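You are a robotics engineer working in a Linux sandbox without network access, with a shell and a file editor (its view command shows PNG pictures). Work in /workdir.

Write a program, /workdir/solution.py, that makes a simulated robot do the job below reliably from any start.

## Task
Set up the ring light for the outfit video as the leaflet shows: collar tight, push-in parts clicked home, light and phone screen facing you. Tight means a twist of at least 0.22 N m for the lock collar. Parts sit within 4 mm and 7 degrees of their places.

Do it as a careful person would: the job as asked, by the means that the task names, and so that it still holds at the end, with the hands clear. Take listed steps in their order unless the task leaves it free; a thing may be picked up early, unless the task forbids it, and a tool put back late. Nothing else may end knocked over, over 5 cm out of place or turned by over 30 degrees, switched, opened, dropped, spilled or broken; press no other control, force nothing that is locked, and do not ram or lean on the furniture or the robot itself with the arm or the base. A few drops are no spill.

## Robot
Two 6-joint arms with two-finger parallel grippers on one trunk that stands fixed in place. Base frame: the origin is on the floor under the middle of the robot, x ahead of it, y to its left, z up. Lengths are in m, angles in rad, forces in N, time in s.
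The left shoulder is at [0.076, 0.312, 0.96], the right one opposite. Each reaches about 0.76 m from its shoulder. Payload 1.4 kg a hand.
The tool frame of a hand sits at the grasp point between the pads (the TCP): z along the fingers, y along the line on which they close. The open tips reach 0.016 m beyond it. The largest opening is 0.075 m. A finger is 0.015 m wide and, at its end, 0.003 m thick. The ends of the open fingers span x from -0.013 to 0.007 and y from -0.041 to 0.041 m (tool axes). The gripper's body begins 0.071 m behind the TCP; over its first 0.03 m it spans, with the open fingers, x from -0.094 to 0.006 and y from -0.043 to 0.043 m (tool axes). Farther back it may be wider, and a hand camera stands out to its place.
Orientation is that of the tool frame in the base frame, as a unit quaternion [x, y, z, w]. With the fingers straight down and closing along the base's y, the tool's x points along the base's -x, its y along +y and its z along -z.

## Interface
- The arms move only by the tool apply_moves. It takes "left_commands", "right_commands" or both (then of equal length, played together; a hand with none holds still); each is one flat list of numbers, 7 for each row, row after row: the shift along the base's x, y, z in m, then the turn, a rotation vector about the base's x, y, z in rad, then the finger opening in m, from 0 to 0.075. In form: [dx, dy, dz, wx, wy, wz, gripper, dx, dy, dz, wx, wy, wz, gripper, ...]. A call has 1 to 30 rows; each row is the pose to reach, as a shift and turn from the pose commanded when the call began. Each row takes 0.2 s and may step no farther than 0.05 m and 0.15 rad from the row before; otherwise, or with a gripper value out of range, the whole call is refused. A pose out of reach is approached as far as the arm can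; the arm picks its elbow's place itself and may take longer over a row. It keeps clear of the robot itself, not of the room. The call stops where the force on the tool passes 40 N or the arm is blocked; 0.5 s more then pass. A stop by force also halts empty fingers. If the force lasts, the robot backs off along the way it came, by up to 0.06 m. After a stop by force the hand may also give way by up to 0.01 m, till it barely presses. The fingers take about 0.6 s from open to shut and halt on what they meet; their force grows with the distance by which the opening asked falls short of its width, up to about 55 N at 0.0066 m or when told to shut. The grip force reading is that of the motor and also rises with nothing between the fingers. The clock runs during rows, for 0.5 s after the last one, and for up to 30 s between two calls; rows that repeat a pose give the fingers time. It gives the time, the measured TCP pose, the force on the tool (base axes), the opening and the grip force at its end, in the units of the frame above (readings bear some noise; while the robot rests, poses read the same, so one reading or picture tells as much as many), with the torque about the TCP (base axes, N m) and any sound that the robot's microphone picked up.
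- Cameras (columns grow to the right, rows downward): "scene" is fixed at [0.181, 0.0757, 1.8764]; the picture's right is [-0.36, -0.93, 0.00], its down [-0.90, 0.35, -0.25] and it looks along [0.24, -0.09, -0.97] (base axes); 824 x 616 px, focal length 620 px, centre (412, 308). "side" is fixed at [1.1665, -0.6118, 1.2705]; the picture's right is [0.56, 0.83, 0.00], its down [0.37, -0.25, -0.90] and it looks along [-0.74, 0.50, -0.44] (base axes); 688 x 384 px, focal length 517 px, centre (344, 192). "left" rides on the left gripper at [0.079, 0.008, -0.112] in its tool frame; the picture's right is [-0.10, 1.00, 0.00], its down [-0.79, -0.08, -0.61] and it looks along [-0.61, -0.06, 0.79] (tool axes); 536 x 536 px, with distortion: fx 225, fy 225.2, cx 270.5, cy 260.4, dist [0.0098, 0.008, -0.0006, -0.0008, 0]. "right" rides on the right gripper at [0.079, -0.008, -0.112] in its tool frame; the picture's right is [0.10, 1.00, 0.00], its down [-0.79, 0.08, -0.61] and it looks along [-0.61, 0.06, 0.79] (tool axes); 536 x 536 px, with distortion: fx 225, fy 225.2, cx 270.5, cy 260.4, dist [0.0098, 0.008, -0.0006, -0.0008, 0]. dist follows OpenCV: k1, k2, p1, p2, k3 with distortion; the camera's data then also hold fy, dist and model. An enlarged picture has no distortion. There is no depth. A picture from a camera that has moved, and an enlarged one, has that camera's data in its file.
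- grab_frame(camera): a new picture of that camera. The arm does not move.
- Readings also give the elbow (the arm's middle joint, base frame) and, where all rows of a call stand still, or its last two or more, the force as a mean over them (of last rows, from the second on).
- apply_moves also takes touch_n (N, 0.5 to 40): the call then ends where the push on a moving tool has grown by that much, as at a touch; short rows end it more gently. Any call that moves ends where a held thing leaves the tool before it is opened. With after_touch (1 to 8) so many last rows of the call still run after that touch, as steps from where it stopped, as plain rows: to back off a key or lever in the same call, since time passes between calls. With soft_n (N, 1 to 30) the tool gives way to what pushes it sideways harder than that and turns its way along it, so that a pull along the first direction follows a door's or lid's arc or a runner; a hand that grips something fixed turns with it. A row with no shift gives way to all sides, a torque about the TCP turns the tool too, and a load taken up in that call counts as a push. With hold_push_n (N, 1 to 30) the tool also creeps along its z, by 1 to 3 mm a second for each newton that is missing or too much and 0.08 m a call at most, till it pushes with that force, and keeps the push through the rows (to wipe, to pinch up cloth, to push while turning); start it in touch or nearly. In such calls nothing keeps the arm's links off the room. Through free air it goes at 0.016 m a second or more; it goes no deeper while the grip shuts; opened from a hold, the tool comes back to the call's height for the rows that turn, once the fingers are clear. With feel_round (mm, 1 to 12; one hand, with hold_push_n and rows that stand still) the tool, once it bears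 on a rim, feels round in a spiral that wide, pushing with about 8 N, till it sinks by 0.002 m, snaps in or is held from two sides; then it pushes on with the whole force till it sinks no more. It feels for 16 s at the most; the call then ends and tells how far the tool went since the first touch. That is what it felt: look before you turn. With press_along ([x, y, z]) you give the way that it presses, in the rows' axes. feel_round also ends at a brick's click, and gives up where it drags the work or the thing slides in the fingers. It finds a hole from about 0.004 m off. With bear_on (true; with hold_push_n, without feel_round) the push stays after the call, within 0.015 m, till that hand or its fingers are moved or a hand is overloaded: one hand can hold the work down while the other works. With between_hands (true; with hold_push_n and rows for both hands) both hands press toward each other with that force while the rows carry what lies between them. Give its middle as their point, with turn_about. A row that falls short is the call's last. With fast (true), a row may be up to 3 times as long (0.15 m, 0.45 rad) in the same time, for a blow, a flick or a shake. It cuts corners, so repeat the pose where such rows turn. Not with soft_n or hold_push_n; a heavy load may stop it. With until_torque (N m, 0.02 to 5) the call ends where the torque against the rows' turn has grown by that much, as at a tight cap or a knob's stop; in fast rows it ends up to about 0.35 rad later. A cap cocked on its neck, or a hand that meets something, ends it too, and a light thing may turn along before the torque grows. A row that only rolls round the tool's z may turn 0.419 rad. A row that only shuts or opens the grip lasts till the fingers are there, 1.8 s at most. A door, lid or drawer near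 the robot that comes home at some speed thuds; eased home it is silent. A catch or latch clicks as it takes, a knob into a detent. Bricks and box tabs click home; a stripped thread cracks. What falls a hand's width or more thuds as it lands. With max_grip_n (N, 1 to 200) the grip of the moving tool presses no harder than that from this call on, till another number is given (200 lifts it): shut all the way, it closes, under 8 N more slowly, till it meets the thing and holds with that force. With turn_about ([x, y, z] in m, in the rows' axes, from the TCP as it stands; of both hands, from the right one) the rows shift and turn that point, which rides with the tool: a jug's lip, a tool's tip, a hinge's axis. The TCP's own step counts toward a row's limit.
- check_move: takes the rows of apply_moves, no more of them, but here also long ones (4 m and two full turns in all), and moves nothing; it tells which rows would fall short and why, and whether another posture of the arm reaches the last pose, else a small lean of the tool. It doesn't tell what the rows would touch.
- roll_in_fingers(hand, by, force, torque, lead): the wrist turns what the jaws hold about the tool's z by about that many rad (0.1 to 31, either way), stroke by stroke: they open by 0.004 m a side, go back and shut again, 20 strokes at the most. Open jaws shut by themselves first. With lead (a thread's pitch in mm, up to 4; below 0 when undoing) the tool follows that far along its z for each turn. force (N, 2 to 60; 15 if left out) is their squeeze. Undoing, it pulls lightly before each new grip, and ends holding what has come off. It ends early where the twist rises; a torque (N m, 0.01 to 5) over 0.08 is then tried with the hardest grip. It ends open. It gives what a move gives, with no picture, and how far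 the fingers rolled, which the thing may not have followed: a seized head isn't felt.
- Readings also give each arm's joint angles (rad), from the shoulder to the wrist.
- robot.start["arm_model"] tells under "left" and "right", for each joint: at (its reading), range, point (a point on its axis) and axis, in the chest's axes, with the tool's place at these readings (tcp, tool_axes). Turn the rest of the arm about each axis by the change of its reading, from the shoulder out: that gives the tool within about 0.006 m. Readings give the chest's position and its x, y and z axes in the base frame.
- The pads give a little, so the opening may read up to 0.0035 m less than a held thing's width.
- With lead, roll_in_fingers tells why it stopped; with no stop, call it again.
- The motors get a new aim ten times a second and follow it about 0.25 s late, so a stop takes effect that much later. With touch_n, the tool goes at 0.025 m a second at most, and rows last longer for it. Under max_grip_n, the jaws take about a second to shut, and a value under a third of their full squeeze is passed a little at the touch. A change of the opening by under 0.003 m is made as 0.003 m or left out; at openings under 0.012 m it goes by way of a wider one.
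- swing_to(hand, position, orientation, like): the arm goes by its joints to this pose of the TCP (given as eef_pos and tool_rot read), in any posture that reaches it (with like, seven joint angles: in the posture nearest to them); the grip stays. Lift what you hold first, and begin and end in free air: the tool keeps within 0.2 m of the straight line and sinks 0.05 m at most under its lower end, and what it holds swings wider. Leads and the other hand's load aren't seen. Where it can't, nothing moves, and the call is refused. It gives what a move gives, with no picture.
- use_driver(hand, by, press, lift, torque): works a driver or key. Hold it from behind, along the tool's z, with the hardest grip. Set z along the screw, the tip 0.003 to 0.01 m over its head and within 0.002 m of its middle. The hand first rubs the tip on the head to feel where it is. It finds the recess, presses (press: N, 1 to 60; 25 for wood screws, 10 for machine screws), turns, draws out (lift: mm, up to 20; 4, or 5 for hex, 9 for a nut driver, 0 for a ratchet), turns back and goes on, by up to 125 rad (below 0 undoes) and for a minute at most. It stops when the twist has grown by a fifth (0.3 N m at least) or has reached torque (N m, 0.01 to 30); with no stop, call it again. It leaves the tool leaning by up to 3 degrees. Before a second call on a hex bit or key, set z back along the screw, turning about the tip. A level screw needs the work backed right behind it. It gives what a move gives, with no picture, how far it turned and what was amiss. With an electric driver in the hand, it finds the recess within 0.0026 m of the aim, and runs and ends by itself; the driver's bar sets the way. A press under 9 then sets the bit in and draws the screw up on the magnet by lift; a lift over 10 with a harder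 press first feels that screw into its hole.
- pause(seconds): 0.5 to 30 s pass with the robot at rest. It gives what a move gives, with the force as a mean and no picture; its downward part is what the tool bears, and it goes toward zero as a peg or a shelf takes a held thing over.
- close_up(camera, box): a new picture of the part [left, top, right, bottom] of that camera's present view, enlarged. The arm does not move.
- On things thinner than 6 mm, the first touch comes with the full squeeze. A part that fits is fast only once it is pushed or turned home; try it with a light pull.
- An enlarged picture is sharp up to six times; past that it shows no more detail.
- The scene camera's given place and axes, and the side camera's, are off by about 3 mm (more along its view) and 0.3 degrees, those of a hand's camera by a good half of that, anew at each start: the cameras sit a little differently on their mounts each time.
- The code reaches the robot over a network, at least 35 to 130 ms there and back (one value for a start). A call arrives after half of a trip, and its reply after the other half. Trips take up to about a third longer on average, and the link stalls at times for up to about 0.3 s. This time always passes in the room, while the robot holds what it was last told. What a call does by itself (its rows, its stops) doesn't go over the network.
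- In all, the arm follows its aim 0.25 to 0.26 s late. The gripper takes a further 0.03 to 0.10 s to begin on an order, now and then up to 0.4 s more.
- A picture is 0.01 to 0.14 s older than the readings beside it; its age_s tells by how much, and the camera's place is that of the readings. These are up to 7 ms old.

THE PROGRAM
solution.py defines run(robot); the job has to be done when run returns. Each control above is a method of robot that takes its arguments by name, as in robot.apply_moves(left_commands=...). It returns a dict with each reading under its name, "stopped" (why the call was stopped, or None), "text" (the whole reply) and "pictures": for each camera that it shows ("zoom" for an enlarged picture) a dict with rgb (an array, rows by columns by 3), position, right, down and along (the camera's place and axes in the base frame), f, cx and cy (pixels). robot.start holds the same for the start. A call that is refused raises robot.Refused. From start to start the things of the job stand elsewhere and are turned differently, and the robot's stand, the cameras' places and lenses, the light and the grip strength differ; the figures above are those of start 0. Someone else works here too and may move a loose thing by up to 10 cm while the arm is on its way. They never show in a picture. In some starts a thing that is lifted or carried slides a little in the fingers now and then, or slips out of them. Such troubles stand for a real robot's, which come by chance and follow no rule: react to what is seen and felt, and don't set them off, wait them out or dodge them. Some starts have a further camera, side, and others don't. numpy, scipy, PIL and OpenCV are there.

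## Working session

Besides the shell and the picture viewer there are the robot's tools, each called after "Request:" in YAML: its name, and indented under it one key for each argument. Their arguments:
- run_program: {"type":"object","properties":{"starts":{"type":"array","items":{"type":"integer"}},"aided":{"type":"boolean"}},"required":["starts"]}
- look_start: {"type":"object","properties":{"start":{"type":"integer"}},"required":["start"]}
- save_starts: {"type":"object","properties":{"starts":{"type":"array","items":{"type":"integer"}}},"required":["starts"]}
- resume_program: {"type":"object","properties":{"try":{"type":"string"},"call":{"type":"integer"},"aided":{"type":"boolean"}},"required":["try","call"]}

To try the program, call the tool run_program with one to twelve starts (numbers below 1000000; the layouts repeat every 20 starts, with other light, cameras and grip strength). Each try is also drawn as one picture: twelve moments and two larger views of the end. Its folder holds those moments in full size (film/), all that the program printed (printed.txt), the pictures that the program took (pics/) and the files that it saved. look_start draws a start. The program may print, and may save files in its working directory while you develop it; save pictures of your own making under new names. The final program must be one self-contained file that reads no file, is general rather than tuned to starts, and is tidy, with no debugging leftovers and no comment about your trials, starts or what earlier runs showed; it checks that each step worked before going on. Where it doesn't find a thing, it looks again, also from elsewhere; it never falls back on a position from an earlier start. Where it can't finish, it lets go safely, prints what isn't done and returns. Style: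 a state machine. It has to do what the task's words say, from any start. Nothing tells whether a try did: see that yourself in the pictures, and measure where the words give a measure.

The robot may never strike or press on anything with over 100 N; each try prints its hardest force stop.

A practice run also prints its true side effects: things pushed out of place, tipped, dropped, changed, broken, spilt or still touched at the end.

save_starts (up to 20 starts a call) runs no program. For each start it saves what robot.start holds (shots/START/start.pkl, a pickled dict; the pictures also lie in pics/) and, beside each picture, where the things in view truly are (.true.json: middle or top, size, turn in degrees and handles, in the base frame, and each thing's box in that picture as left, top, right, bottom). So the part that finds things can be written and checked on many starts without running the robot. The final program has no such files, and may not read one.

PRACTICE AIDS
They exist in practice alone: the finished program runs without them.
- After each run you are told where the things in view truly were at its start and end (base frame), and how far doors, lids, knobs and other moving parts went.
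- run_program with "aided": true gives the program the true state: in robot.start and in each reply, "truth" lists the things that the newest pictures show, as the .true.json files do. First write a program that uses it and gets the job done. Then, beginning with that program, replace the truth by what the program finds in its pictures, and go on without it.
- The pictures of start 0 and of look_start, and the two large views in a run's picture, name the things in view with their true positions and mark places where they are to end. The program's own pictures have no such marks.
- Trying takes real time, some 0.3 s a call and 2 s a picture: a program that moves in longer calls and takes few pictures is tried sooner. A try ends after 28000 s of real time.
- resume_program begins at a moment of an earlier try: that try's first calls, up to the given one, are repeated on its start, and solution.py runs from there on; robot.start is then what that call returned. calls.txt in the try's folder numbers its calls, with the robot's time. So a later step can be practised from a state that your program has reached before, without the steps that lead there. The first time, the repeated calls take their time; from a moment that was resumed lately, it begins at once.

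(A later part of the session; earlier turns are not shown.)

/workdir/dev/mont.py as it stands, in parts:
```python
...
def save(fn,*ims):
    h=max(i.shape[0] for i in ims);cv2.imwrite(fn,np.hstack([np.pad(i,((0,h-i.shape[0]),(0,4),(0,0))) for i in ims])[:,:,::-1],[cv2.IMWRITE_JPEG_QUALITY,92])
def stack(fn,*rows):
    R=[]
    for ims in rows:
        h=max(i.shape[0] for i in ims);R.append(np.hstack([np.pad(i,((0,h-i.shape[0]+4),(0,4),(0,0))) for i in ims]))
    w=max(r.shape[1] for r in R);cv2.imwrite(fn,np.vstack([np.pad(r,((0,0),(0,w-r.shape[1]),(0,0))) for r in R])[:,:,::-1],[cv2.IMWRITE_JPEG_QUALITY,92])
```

```bash
cd /workdir; cat src/g_find.py src/h_work.py dev/aid.py dev/x1.py dev/x2.py dev/build.py dev/m.py dev/mont.py
```

```text
# ---------------------------------------------------------------------------------------------------------------------
# Finding things

def spread_matrix(mm, degrees):
    return np.diag(np.square(np.r_[np.ones(3) * mm * MM, np.ones(3) * np.radians(degrees)]))


def lying_turns(kind, ups):
    """The ways in which a part can lie on the floor, as rotations."""
    turns = []
    for up in ups:
        standing = abs(up[2]) == 1
        if kind.turns == 2 and min(up[:2]) < 0:
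            continue
        count = 1 if kind.round and standing else 24 // (kind.turns if standing else 1)
        turns += [turn(2, k * PI / 12) @ upright(up) for k in range(count)]
    return np.array(turns)


def recognise(world, view, kind, spot, reach, ups=None, screens=()):
    """Fits of a part lying within reach of a spot, in any of its resting poses."""
    shape, starts = kind.shape, []
    for T in resting(world, shape, shift(spot) @ lying_turns(kind, ups or kind.rests) @ shift(-shape.middle)):
        middle = apply(T, shape.middle)
        way = spot - view.T[:3, 3]
        T = shift(way * (middle[2] - spot[2]) / way[2] * [1, 1, 0]) @ T
        outline = Outline(view, shape, T, screens, 120)
        if outline.count >= FEW_POINTS:
            move, score = outline.slide(reach / MM * outline.scale)
            a, b = view.rays(view.project(apply(T, shape.middle))[0] + [[0, 0], move])
            starts.append((score, shift((b / b[2] - a / a[2]) * (middle[2] - view.T[2, 3])) @ T))
    cov = spread_matrix([4, 4, 5], [8, 8, 8])
    blur = np.clip(.08 * shape.radius * view.f / norm(spot - view.T[:3, 3]), 3, 12)
    fits = [refine(view, shape, T, T, cov, screens, blur) for _, T in sorted(starts, key=lambda s: -s[0])[:8]]
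    return sorted(filter(None, fits), key=lambda fit: -fit.merit)
# ---------------------------------------------------------------------------------------------------------------------
# Handling one part

@dataclass
class Seat:
    """Where a part goes on its host: the pose, how deep it goes in, and the point that enters first."""
    host: Thing
    local: np.ndarray
    depth: float
    mouth: tuple = (0, 0, 0)

    def pose(self):
        return self.host.pose() @ self.local


class Hands:
    def __init__(self, world):
        self.world = world

    def calibrate(self, thing):
        """Learn both arms' errors by looking at a thing from several sides."""
        world = self.world
        for arm in world.arms:
            postures = []

            def unlike_before(ways, q):
                return sum(3 * np.exp(-((q - earlier)[:, 3:] ** 2).sum(1)) for earlier in postures) + .5 * ways[:, 2]

            for distance in (.32, .26, .22):
                q = world.vantage(arm, thing.middle(), distance, unlike_before)
                if q is not None:
                    world.travel(arm, q)
                    world.look(arm.camera, thing)
                    postures.append(q)
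            world.park(arm)

    def take(self, thing, leg):
        """Go to the thing by sight, grip it and lift it."""
        world, arm = self.world, leg.arm
        planned = thing.pose()

        def grip():
            return level_like(thing, planned) @ leg.grip

        world.park(world.other(arm))
        world.travel(arm, arm.solve(backed(grip(), STAND_OFF)), jaw_room(leg.width))
        for distance in (STAND_OFF, .022):
            arm.line(backed(grip(), distance), .016)
            thing.loosen(.7, 1)
            if not world.look(arm.camera, thing):
                raise Setback(f'the {thing.name} is not where it was')
        arm.line(grip(), .008)
        arm.settle(grip())
        arm.work_fingers(0., max_grip_n=thing.kind.squeeze)
        if abs(arm.width - leg.width) > .006:
            raise Setback(f'the fingers missed the {thing.name}')
        thing.hang_on(arm)
        arm.held, arm.weight = thing, thing.kind.mass * GRAVITY
        thing.loosen([1.5, 2, 1], [2, 3, 3], arm.pose(), arm.pose()[:3, 3])
        arm.line(raised(arm.pose(), LIFT), .012)
        if not world.look(arm.camera, thing):
            raise Setback(f'the {thing.name} is not in the fingers')

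    def tool_for(self, arm, T):
        """The tool pose that brings the held thing to T."""
        return T @ inv(arm.held.local)


def level_like(thing, T):
    """The thing's pose, with a round thing spun about its axis to be most like T."""
    now = thing.pose()
    if not thing.kind.round:
        return now
    toward = (inv(now) @ T)[:2, :2]
    return now @ turn(2, np.arctan2(toward[1, 0] - toward[0, 1], toward[0, 0] + toward[1, 1]))
from sol import *
import pickle,time,sys,os,traceback
np.set_printoptions(precision=2,suppress=True,linewidth=190)
TRUE={'base':'light stand base','battery':'battery pack','remote':'shutter remote','knob':'dimmer knob','collar':'lock collar','microphone':'microphone','windshield':'microphone windshield','cradle':'phone cradle','ring':'ring light','phone':'phone','crossbar':'crossbar','board':'beige felt board'}
class Rec:
    def __init__(s,robot):
        s.robot=robot;s.start=robot.start;s.Refused=getattr(robot,'Refused',Exception);s.n=0;s.last=robot.start;s.truth=robot.start.get('truth',[]);s.moved=robot.start
    def __getattr__(s,name):
        if name.startswith('__') or name=='robot': raise AttributeError(name)
        f=getattr(s.robot,name)
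        def call(**kw):
            r=f(**kw);s.n+=1;s.last=r
            if r.get('truth'): s.truth=r['truth']
            if name!='close_up' and name!='grab_frame':
                s.moved=r
                extra=[l for l in r['text'].split('\n') if l and not l.startswith(('left','right','clock','chest','truth','stops so far'))]
                if extra: print(f'#{s.n} SAYS',extra)
            return r
        return call
def overlay(view,*fits,size=None):
    im=np.ascontiguousarray((255*(view.rgb/255.)**.7).astype('u1'))
    for f in fits:
        if isinstance(f,Outline): uv,sure=f.pixels,None
        elif f is None: continue
        else: uv,sure=view.project(apply(f.T,f.outline.points))[0],f.sure
        for i,u in enumerate(uv[::2]):
            c=(255,255,0) if sure is None else (0,255,0) if sure[2*i]>.4 else (255,0,255)
            cv2.circle(im,tuple(((u-.5)*16).astype(int)),13,c,-1,cv2.LINE_AA,4)
    return im
def true_of(w,thing):
    c=[o for o in w.robot.truth if o['name']==TRUE.get(thing.name.split()[-1])]
    return min(c,key=lambda o:norm(np.array(o['centre'])-thing.middle())) if c else None
_sight=World.sight;_fit=World.fit
def _f(self,view,thing):
    self.lastfit=_fit(self,view,thing);return self.lastfit
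def _s(self,view,thing,*a,**k):
    T0=thing.pose();C0=view.camera.pose();t=time.process_time();r=_sight(self,view,thing,*a,**k);f=self.lastfit;n=self.robot.n
    o=true_of(self,thing);d=untwist(f.T@inv(T0),f.about) if f else np.zeros(6)
    print(f'#{n} {view.camera.name} {thing.name}',('ok ' if r else 'BAD')+(' q%.2f s%.0f n%d'%(f.quality,f.surprise,f.outline.count) if f else ''),'moved',(d[:3]*1e3).round(1),'%.1fdeg'%np.degrees(norm(d[3:])),
          *(('err',((thing.middle()-o['centre'])*1e3).round(1)) if o else ()),'cpu%.2f'%(time.process_time()-t))
    if not os.environ.get('NOPIC'):
        os.makedirs('fit',exist_ok=True);T=view.T;view.T=C0
        im=overlay(view,*([f] if r else [Outline(view,thing.shape,T0),f]));view.T=T
        cv2.putText(im,f'#{n} {view.camera.name} {thing.name} '+('%.2f'%f.quality if f else ''),(4,20),0,.7,(255,255,0),2);cv2.imwrite(f'fit/{n:04d}_{thing.name.replace(" ","_")}.jpg',im[:,:,::-1],[cv2.IMWRITE_JPEG_QUALITY,85])
    return r
World.sight=_s;World.fit=_f
KINDS={'base':BASE,'battery':BATTERY,'remote':REMOTE,'knob':KNOB,'collar':COLLAR,'microphone':MICROPHONE,'windshield':WINDSHIELD,'cradle':CRADLE,'ring':RING,'phone':PHONE,'crossbar':CROSSBAR}
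def seed(robot):
    """world with things found from the truth's rough places"""
    w=World(Rec(robot));tr=list(robot.start['truth'])
    for a in w.arms: a.follow(a.paced(np.linspace(a.q,a.home,12),.036))
    w.robot.grab_frame(camera='scene');tr=w.robot.truth;T={}
    ph=[o for o in tr if o['name']=='phone'][0]
    w.board.put(shift([*ph['centre'][:2],.729])@turn(2,np.radians(ph['yaw']))@shift([.345,.02,0]),[2,2,.5],[.05,.05,.5])
    B=w.board.pose();w.fixtures.append(Hulls(apply(B,np.array([(x,y,z) for x in(-.22,.2) for y,z in((.215,0),(.32,.26),(.34,.26),(.34,0))]))).cloud)
    for o in tr:
        if o['name']=='floral shorts': w.fixtures.append(Hulls(np.array([[*c[:2],z] for c in o['corners']+o['own_corners'] for z in(.72,o['top_z'])])).cloud)
        n=[k for k,v in TRUE.items() if v==o['name'] and k!='board']
        if not n: continue
        n=n[0];k=KINDS[n];name='second battery' if n in T else n;t=T[name]=w.add(name,k);c=np.array(o['centre'])
        t.put(shift(c)@turn(2,np.radians(o['yaw']))@shift(-k.shape.middle),2,2 if o['tilt']<2 else 8)
        if o['tilt']>8:
            v=w.picture(w.scene,c+box(*[(-1,1)]*3)*k.shape.radius*1e3);t.put(recognise(w,v,k,c,.006)[0].T,3,6)
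    for t in T.values(): w.look(w.scene,t)
    return w,T
def show(arm,tag='',goal=None):
    r=arm.world.robot.moved;s=arm.side
    print(f'#{arm.world.robot.n}',tag,'q',arm.q,'F',r[s+'_ft_force'],'w',arm.width,'g',r[s+'_grasp_force'],'spring',(arm.aim-arm.q)*STIFFNESS,*(('miss',(difference(goal,arm.pose())*1e3).round(1)) if goal is not None else ()))
def run(robot):
    w,T=seed(robot);H=Hands(w);base=T['base']
    H.calibrate(base)
    for a in w.arms: print(a.side,a.errors*1e3,np.sqrt(np.diag(w.state.cov)[a.slot])*1e3)
    for name,at,z,depth in (('battery',BAYS[0],15,10),('second battery',BAYS[1],15,10),('remote',DOCK,15,15.6),('knob',PIN,15,12)):
        t=T[name];seat=Seat(base,shift(np.add(at,(0,0,z))*MM),depth*MM)
        t0=time.process_time();P=Planner(w,t,seat.pose()@t.kind.symmetries,seat.depth+.03)
        try: leg=P.plan(lambda:[])
        except Setback as e: print(e);continue
        print('PLAN',name,leg.arm.side,P.price(P.chain),'cpu',time.process_time()-t0,leg.grip[:3].ravel())
        if P.price(P.chain)>12: continue
        arm=leg.arm;H.take(t,leg);show(arm,'lifted');print('grip miss',difference(leg.grip,inv(t.local))*1e3)
        goal=lambda h:raised(seat.pose()@t.kind.symmetries[leg.goal],h)@leg.grip@inv(leg.grip)
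        G0=seat.pose()@t.kind.symmetries[leg.goal]
        if t.kind.round: t.local=t.local
        tool=lambda h:H.tool_for(arm,raised(seat.pose()@t.kind.symmetries[leg.goal],h))
        w.travel(arm,arm.solve(tool(seat.depth+.03)));show(arm,'above',tool(seat.depth+.03))
        w.look(arm.camera,base,t)
        focus=lambda:np.r_[w.corners(t),apply(G0,t.shape.hulls.corners)]
        for k in range(2):
            arm.line(tool(seat.depth+.006),.008);show(arm,'line',tool(seat.depth+.006));arm.settle(tool(seat.depth+.006));show(arm,'settled',tool(seat.depth+.006))
            w.look(arm.camera,base,t,focus=focus());w.look(w.scene,base,t,focus=focus())
        arm.settle(tool(seat.depth+.004));show(arm,'settled',tool(seat.depth+.004))
        arm.line(tool(0),.003,free=False);show(arm,'down',tool(0))
        for f in (6,12,18,24,30):
            q=arm.solve(tool(0));arm.follow([q]*4,pushes=[wrench(-UP*x,seat.pose()[:3,3]) for x in (f-3,f,f,f)],free=False);show(arm,'push %d'%f,tool(0))
            if 'click' in w.robot.last['text']: break
        arm.follow([arm.q]*3,pushes=[wrench(-UP*x,seat.pose()[:3,3]) for x in (f/2,0,0)],free=False);show(arm,'unloaded',tool(0))
        base.loosen(1,.5);t.loosen(1,2);w.look(arm.camera,base,t,focus=focus());print('SEAT',difference(t.pose(),seat.pose()@t.kind.symmetries[leg.goal])*1e3)
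        t.hang_on(base);arm.held=None;arm.work_fingers(jaw_room(leg.width));arm.line(backed(arm.pose(),STAND_OFF));t.loosen(1,2);w.look(arm.camera,base,t);print('SEAT',difference(t.pose(),seat.pose()@t.kind.symmetries[leg.goal])*1e3)
    for a in w.arms: w.park(a)
    pickle.dump([(w.picture(w.scene,np.array([[x,y,.73]]),.16),) for x in(.2,.5) for y in (-.3,0,.3)],open('tiles.pkl','wb')) if 0 else None
    pickle.dump(dict(cam=w.scene.pose(),B=w.board.pose(),pics=[robot.close_up(camera='scene',box=b)['pictures']['zoom'] for b in([100,200,400,480],[400,100,700,380])]),open('tiles.pkl','wb'))
def run(robot):
    w=World(Rec(robot));arm=w.right
    for a in w.arms: a.follow(a.paced(np.linspace(a.q,a.home,12),.036))
    P=np.array([.40,-.06,.729]);DOWN=turn(1,PI)
    def st(tag):
        d=difference(arm.tool(arm.aim),arm.tool(arm.q));r=w.robot.moved
        print(tag,'lag mm %.0f rad %.2f'%(norm(d[:3])*1e3,norm(d[3:])),'F',r['right_ft_force'],'pos',np.array(r['right_eef_pos'])*1e3,'t',r['clock'])
    for tilt in (0,.7):
        R=turn(2,.6)@turn(1,-tilt)@DOWN;T=shift(P)@R@shift(-.016*UP)
        for mode in ('ff','hold','ff+hold'):
            arm.follow(arm.paced(np.linspace(arm.q,arm.solve(raised(T,.04)),12),.036),0.);arm.line(raised(T,-.012),.006,free=False);q=arm.q.copy();st((tilt,mode,'touch'))
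            if mode=='ff':
                for f in (16,20,22,24,26,28,30,32):
                    s=arm.follow([q]*3,pushes=[wrench(-UP*x,P) for x in (f-2,f,f)],free=False);st(f)
                    if s: break
            if mode=='hold':
                for f in (15,30,30): arm.send([arm.aim]*12,[0.]*12,hold_push_n=f,press_along=[0,0,-1]);st(f)
            if mode=='ff+hold':
                for f in (15,22,26,30):
                    s=arm.follow([q]*6,pushes=[wrench(-UP*x,P) for x in (f-4,f-2,f,f,f,f)],free=False,hold_push_n=f,press_along=[0,0,-1]);st(f)
            for k in range(2):
                r=w.robot.apply_moves(right_commands=[0,0,.02,0,0,0,0,0,0,.04,0,0,0,0,0,0,.06,0,0,0,0]);arm.read(r);st('up')
                if r['right_eef_pos'][2]>.775: break
            if mode=='ff+hold': arm.follow([q]*3)
            arm.aim=arm.q.copy()
"""join src/*.py -> dev/sol.py ; with an argument also write solution.py (final, or a dev stub that calls dev/<name>.py)"""
import glob,sys,shutil,time,os
t='\n\n'.join(open(f).read() for f in sorted(glob.glob('/workdir/src/*.py')))
open('/workdir/dev/sol.py','w').write(t)
if len(sys.argv)>1:
    if sys.argv[1]=='final': open('/workdir/solution.py','w').write(t)
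    else:
        strip=lambda s:''.join(l for l in s.splitlines(True) if not l.startswith(('from sol import','from aid import')))
        open('/workdir/solution.py','w').write(t+'\n\n'+strip(open('/workdir/dev/aid.py').read())+'\n\n'+strip(open(f'/workdir/dev/{sys.argv[1]}.py').read()))
"""m.py RUN n1 n2_name ... : montage of fit overlays"""
import sys,glob,cv2,numpy as np
from mont import montage
run=glob.glob(f'/workdir/runs/{sys.argv[1]}*')[0];F=[]
for a in sys.argv[2:]:
    n,_,name=a.partition('_');F+=sorted(glob.glob(f'{run}/fit/{int(n):04d}_*{name}*'))
cols=2 if len(F)<=4 else 3 if len(F)<=9 else 4
montage([cv2.imread(f)[:,:,::-1] for f in F],'/workdir/v/a.jpg',cols,536 if cols<4 else 400)
import sys,pickle,numpy as np,cv2
def montage(ims,fn,cols=3,size=536):
    rows=(len(ims)+cols-1)//cols;W=np.zeros((rows*size,cols*size,3),np.uint8)
    for i,im in enumerate(ims):
        s=size/max(im.shape[:2]);im=cv2.resize(im,None,fx=s,fy=s,interpolation=cv2.INTER_AREA if s<1 else cv2.INTER_CUBIC)[:size,:size]
        W[i//cols*size:i//cols*size+im.shape[0],i%cols*size:i%cols*size+im.shape[1]]=im
    cv2.imwrite(fn,W[:,:,::-1],[cv2.IMWRITE_JPEG_QUALITY,92])
def load(runs=('005_start0','005_start1','005_start13','005_start18')):
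    L=[]
    for s in runs: L+=[dict(e,s=int(s.split('start')[1])) for e in pickle.load(open(f'/workdir/runs/{s}/log.pkl','rb'))]
    return L
def sq(im):
    h,w=im.shape[:2];m=min(h,w);return im[(h-m)//2:(h+m)//2,(w-m)//2:(w+m)//2]
import json
from kin import *
def truth(s,name,k=0):
    t=json.load(open(f'/workdir/shots/{s}/pics/000_scene.true.json'))['things']
    return [o for o in t if o['name']==name][k]
def rect(p,T,ax,ay,xr,yr,mm=5,grid=10):
    """picture resampled on the plane through T's origin spanned by its axes ax, ay; mm px per mm"""
    xs=np.arange(xr[0],xr[1],1/mm);ys=np.arange(yr[1],yr[0],-1/mm)
    X,Yy=np.meshgrid(xs,ys);P=T[:3,3]+X[...,None]*T[:3,ax]/1e3+Yy[...,None]*T[:3,ay]/1e3-p['position']
    z=P@p['along'];u=p['cx']+p['f']*(P@p['right'])/z-.5;v=p['cy']+p['f']*(P@p['down'])/z-.5
    im=cv2.remap(p['rgb'],u.astype('f4'),v.astype('f4'),cv2.INTER_CUBIC)
    im=(255*(im/255.)**.65).astype('u1');o=im.copy()
    for x in range(int(np.ceil(xr[0]/grid))*grid,xr[1],grid):
        c=int((x-xr[0])*mm);cv2.line(o,(c,0),(c,9999),(0,255,0),1);cv2.putText(im,str(x),(c+2,10),0,.35,(255,0,0))
    for y in range(int(np.ceil(yr[0]/grid))*grid,yr[1],grid):
        c=int((yr[1]-y)*mm);cv2.line(o,(0,c),(9999,c),(0,255,0),1);cv2.putText(im,str(y),(0,c-2),0,.35,(255,0,0))
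    return cv2.addWeighted(im,.8,o,.2,0)
def save(fn,*ims):
    h=max(i.shape[0] for i in ims);cv2.imwrite(fn,np.hstack([np.pad(i,((0,h-i.shape[0]),(0,4),(0,0))) for i in ims])[:,:,::-1],[cv2.IMWRITE_JPEG_QUALITY,92])
def stack(fn,*rows):
    R=[]
    for ims in rows:
        h=max(i.shape[0] for i in ims);R.append(np.hstack([np.pad(i,((0,h-i.shape[0]+4),(0,4),(0,0))) for i in ims]))
    w=max(r.shape[1] for r in R);cv2.imwrite(fn,np.vstack([np.pad(r,((0,0),(0,w-r.shape[1]),(0,0))) for r in R])[:,:,::-1],[cv2.IMWRITE_JPEG_QUALITY,92])
```

View /workdir/start0/pics/000_scene.png

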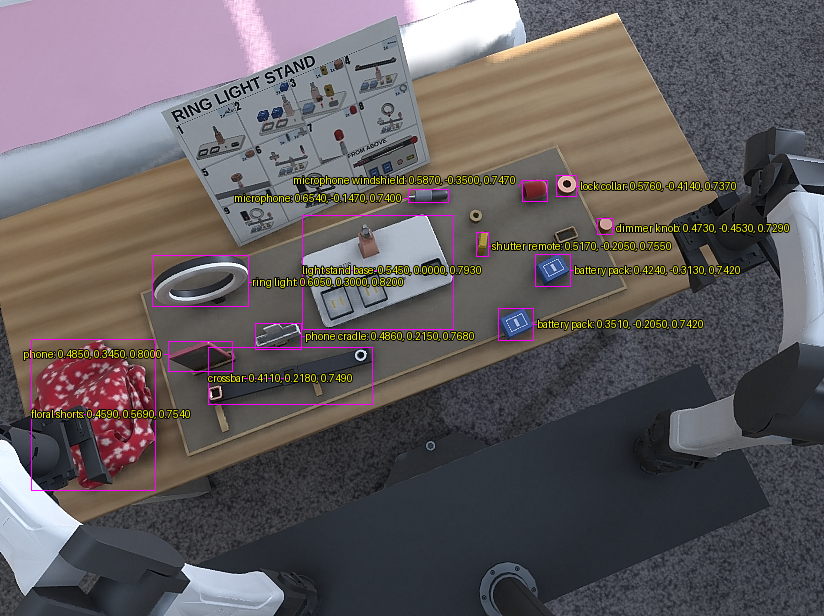

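View /workdir/start0/pics/000_side.png

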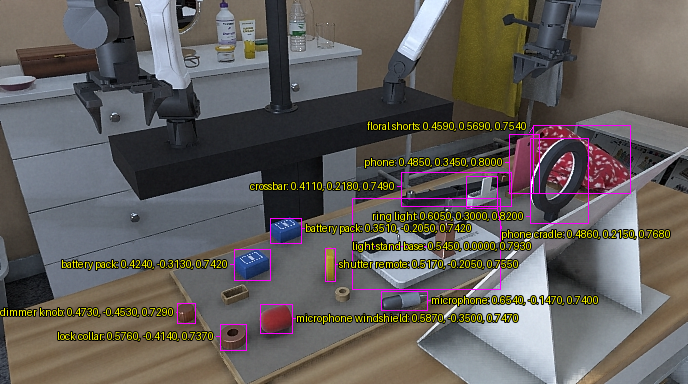

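```bash
cd /workdir; ls v; ls runs/005_start0 runs/005_start0/pics | head -60; cd dev; python - <<'E'
from mont import *
import cv2
ims=[cv2.imread(f'/workdir/shots/{s}/pics/000_scene.png')[:,:,::-1] for s in range(20)]
stack('/workdir/v/b.jpg',*[[cv2.resize(i,None,fx=.6,fy=.6,interpolation=cv2.INTER_AREA) for i in ims[r*4:r*4+4]] for r in range(5)])
E
```

```text
a.jpg
b.jpg
c.jpg
m0.jpg
m1.jpg
m2.jpg
m3.jpg
m4.jpg
runs/005_start0:
calls.txt
film
film.png
log.pkl
pics
printed.txt
solution.py

runs/005_start0/pics:
000_left.json
000_left.png
000_right.json
000_right.png
000_scene.json
000_scene.png
000_side.json
000_side.png
003_zoom.json
003_zoom.png
004_zoom.json
004_zoom.png
005_zoom.json
005_zoom.png
006_zoom.json
006_zoom.png
007_zoom.json
007_zoom.png
008_zoom.json
008_zoom.png
009_zoom.json
009_zoom.png
010_zoom.json
010_zoom.png
011_zoom.json
011_zoom.png
012_zoom.json
012_zoom.png
013_zoom.json
013_zoom.png
014_zoom.json
014_zoom.png
015_zoom.json
015_zoom.png
016_zoom.json
016_zoom.png
017_zoom.json
017_zoom.png
019_zoom.json
019_zoom.png
020_zoom.json
020_zoom.png
021_zoom.json
021_zoom.png
022_zoom.json
022_zoom.png
023_zoom.json
023_zoom.png
024_zoom.json
024_zoom.png
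```

View /workdir/v/b.jpg

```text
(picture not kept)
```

```bash
cd /workdir; ls runs/002_start0/pics runs/004_start0/pics runs/003_start1/pics | head -80; cat runs/002_start0/calls.txt | head -30
```

```text
runs/002_start0/pics:
000_left.json
000_left.png
000_right.json
000_right.png
000_scene.json
000_scene.png
000_side.json
000_side.png
001_zoom.json
001_zoom.png
002_zoom.json
002_zoom.png
003_zoom.json
003_zoom.png
004_zoom.json
004_zoom.png
005_zoom.json
005_zoom.png
006_zoom.json
006_zoom.png
007_zoom.json
007_zoom.png
008_zoom.json
008_zoom.png
009_zoom.json
009_zoom.png
010_zoom.json
010_zoom.png
011_zoom.json
011_zoom.png

runs/003_start1/pics:
000_left.json
000_left.png
000_right.json
000_right.png
000_scene.json
000_scene.png
000_side.json
000_side.png

runs/004_start0/pics:
000_left.json
000_left.png
000_right.json
000_right.png
000_scene.json
000_scene.png
000_side.json
000_side.png
030_right.json
030_right.png
031_zoom.json
031_zoom.png
032_zoom.json
032_zoom.png
1 0.1 s close_up
2 0.4 s close_up
3 0.8 s close_up
4 1.1 s close_up
5 1.4 s close_up
6 1.8 s close_up
7 2.1 s close_up
8 2.4 s close_up
9 2.8 s close_up
10 3.1 s close_up
11 3.5 s close_up
```

```bash
cd /workdir/dev; python - <<'E'
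from mont import *
import cv2,glob
ims=[cv2.imread(f)[:,:,::-1] for f in sorted(glob.glob('/workdir/runs/004_start0/pics/03*.png'))]
print([i.shape for i in ims])
save('/workdir/v/b.jpg',*[cv2.resize(i,None,fx=1.8,fy=1.8,interpolation=cv2.INTER_CUBIC) for i in ims[1:]])
E
```

```text
[(536, 536, 3), (536, 536, 3), (536, 536, 3)]
```

View /workdir/v/b.jpg

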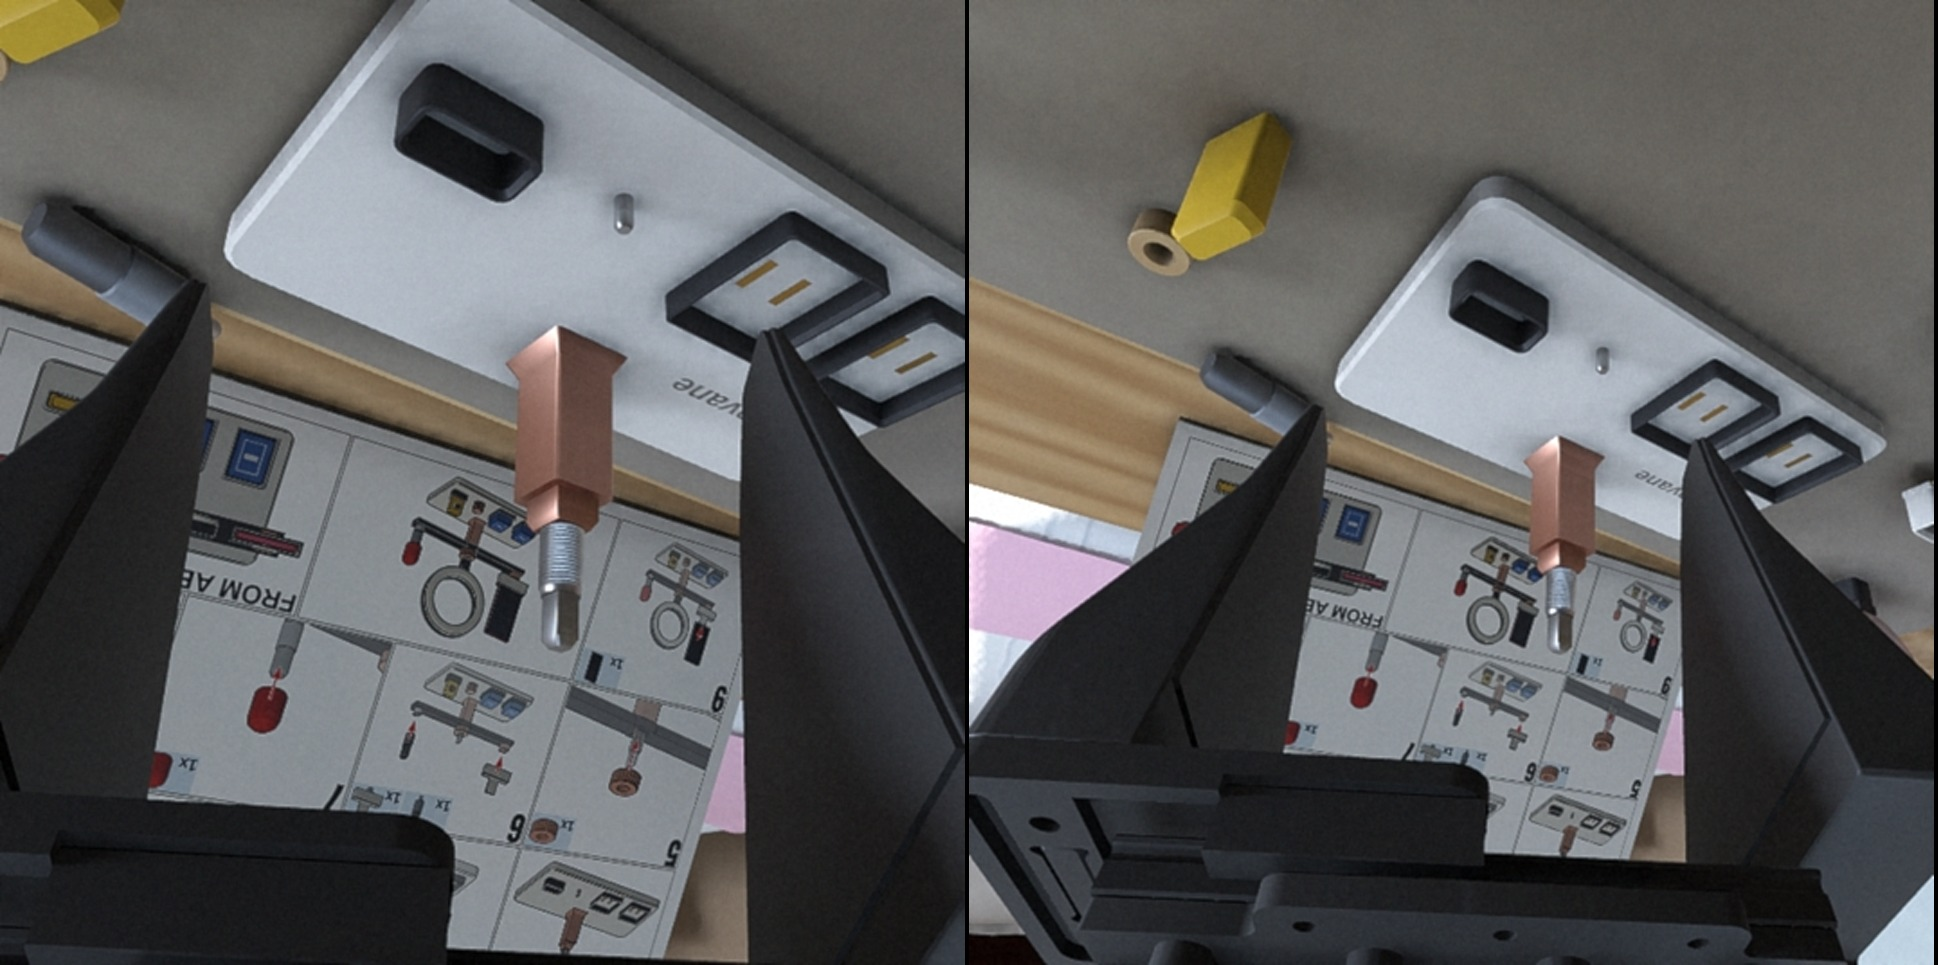

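```bash
cd /workdir; cut -c1-220 runs/009_start0/printed.txt | tail -48; df -h /workdir | tail -1; du -sh runs/008_start0; ls runs/008_start0/pics | head -20 | tr '\n' ' '; cat runs/008_start0/pics/004_zoom.json | head -c 600
```

```text
(0, 'ff', 'touch') lag mm 13 rad 0.01 F [-2.8, -1.5, 5.2] pos [402.1 -59.8 745.5] t 12.6
16 lag mm 49 rad 0.05 F [-1.6, -1.8, 18.9] pos [401.6 -59.9 743.9] t 13.8
20 lag mm 48 rad 0.04 F [0.9, 0.8, 18.2] pos [402.1 -60.6 743.9] t 15.0
22 lag mm 53 rad 0.04 F [0.5, 1.3, 19.8] pos [402.3 -61.1 743.7] t 16.2
24 lag mm 58 rad 0.05 F [0.3, -0.4, 21.6] pos [402.1 -61.  743.4] t 17.4
26 lag mm 64 rad 0.05 F [2.0, 2.0, 24.2] pos [402.1 -61.2 743.4] t 18.5
28 lag mm 69 rad 0.06 F [-1.5, -0.9, 25.9] pos [402.  -61.2 743.1] t 19.7
30 lag mm 73 rad 0.06 F [0.9, 1.2, 27.0] pos [401.1 -61.9 742.1] t 20.9
32 lag mm 74 rad 0.05 F [-2.6, -0.5, 28.6] pos [402.2 -61.  742.6] t 22.1
up lag mm 77 rad 0.06 F [5.6, 4.0, 6.0] pos [401.9 -61.7 745.7] t 23.3
up lag mm 110 rad 0.03 F [-0.9, -1.4, -2.6] pos [383.7 -74.8 782.1] t 24.5
(0, 'hold', 'touch') lag mm 14 rad 0.01 F [-1.9, -0.8, 3.3] pos [402.6 -59.1 745.5] t 28.7
15 lag mm 13 rad 0.01 F [-5.5, -2.3, 14.7] pos [402.3 -59.  744.2] t 31.7
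30 lag mm 10 rad 0.02 F [-6.1, -2.8, 28.1] pos [402.6 -58.8 742.8] t 34.6
30 lag mm 11 rad 0.02 F [-5.2, -3.5, 29.7] pos [402.6 -58.6 742.5] t 37.6
up lag mm 14 rad 0.01 F [4.6, 3.4, 7.5] pos [402.8 -59.2 745.7] t 38.8
up lag mm 46 rad 0.02 F [-0.2, 0.8, -2.5] pos [396.6 -63.9 777.3] t 40.0
(0, 'ff+hold', 'touch') lag mm 15 rad 0.03 F [-0.8, -1.4, 4.0] pos [404.6 -56.6 745.7] t 44.2
15 lag mm 47 rad 0.06 F [0.0, 1.1, 17.0] pos [404.  -56.7 744.2] t 46.0
22 lag mm 61 rad 0.07 F [-0.4, 0.5, 22.7] pos [403.7 -56.6 743.5] t 47.8
26 lag mm 59 rad 0.06 F [-2.3, -1.2, 25.8] pos [404.1 -56.9 743.2] t 49.6
30 lag mm 67 rad 0.06 F [-2.5, -1.5, 30.5] pos [403.2 -56.8 741.1] t 51.4
up lag mm 71 rad 0.09 F [3.9, 2.8, 7.6] pos [403.5 -57.3 745.6] t 52.5
up lag mm 98 rad 0.01 F [0.4, 0.0, -1.1] pos [380.6 -73.6 776.6] t 53.7
(0.7, 'ff', 'touch') lag mm 10 rad 0.03 F [-3.4, -0.4, 4.6] pos [400.5 -59.  742.4] t 60.8
16 lag mm 101 rad 0.32 F [-2.5, -1.7, 16.6] pos [397.9 -60.9 739. ] t 62.2
#34 SAYS ['stopped in row 3 (right hand): the arm was blocked (hand on something outside); the commanded pose is now the measured one']
20 lag mm 0 rad 0.00 F [1.0, 0.8, 0.1] pos [404.2 -54.8 745.8] t 63.9
up lag mm 46 rad 0.07 F [0.2, -1.0, -3.2] pos [390.9 -64.4 789.4] t 65.1
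(0.7, 'hold', 'touch') lag mm 17 rad 0.04 F [-0.2, -1.4, 5.5] pos [398.2 -60.3 742.2] t 69.2
15 lag mm 54 rad 0.23 F [-0.3, -0.5, 9.9] pos [432.8 -34.6 738.6] t 72.2
30 lag mm 64 rad 0.27 F [-11.3, -6.1, 31.8] pos [442.4 -30.2 735.5] t 75.2
30 lag mm 64 rad 0.27 F [-9.8, -6.1, 31.4] pos [442.8 -30.1 736. ] t 78.4
up lag mm 32 rad 0.12 F [0.2, 0.6, 1.9] pos [414.4 -50.8 741.5] t 79.5
up lag mm 49 rad 0.01 F [0.2, -0.5, -3.9] pos [389.7 -68.2 777.8] t 80.7
(0.7, 'ff+hold', 'touch') lag mm 11 rad 0.03 F [-3.5, -2.0, 4.2] pos [399.4 -60.3 742.4] t 84.9
15 lag mm 95 rad 0.30 F [-3.5, -2.1, 17.3] pos [396.6 -62.3 739.3] t 86.9
22 lag mm 124 rad 0.41 F [-3.3, -1.3, 22.1] pos [394.4 -63.9 737.4] t 88.7
26 lag mm 145 rad 0.48 F [-3.8, -1.1, 26.7] pos [391.4 -66.3 732.5] t 90.5
30 lag mm 168 rad 0.56 F [-4.6, -2.0, 31.2] pos [390.7 -66.6 731.7] t 92.3
#49 SAYS ['stopped in row 3 (right hand): the arm was blocked (hand on something outside); the commanded pose is now the measured one']
up lag mm 133 rad 0.37 F [0.7, 0.6, -0.2] pos [350.7 -94.8 746.3] t 94.0
up lag mm 158 rad 0.31 F [0.0, 0.7, -3.0] pos [ 336.6 -105.7  795.6] t 95.2
/dev/vda        252G  2.2G   79G   3% /
33M	runs/008_start0
000_left.json 000_left.png 000_right.json 000_right.png 000_scene.json 000_scene.png 000_side.json 000_side.png 004_scene.json 004_scene.png 005_zoom.json 005_zoom.png 006_zoom.json 006_zoom.png 007_zoom.json 007_zoom.png 008_zoom.json 008_zoom.png 009_zoom.json 009_zoom.png cat: runs/008_start0/pics/004_zoom.json: No such file or directory
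```

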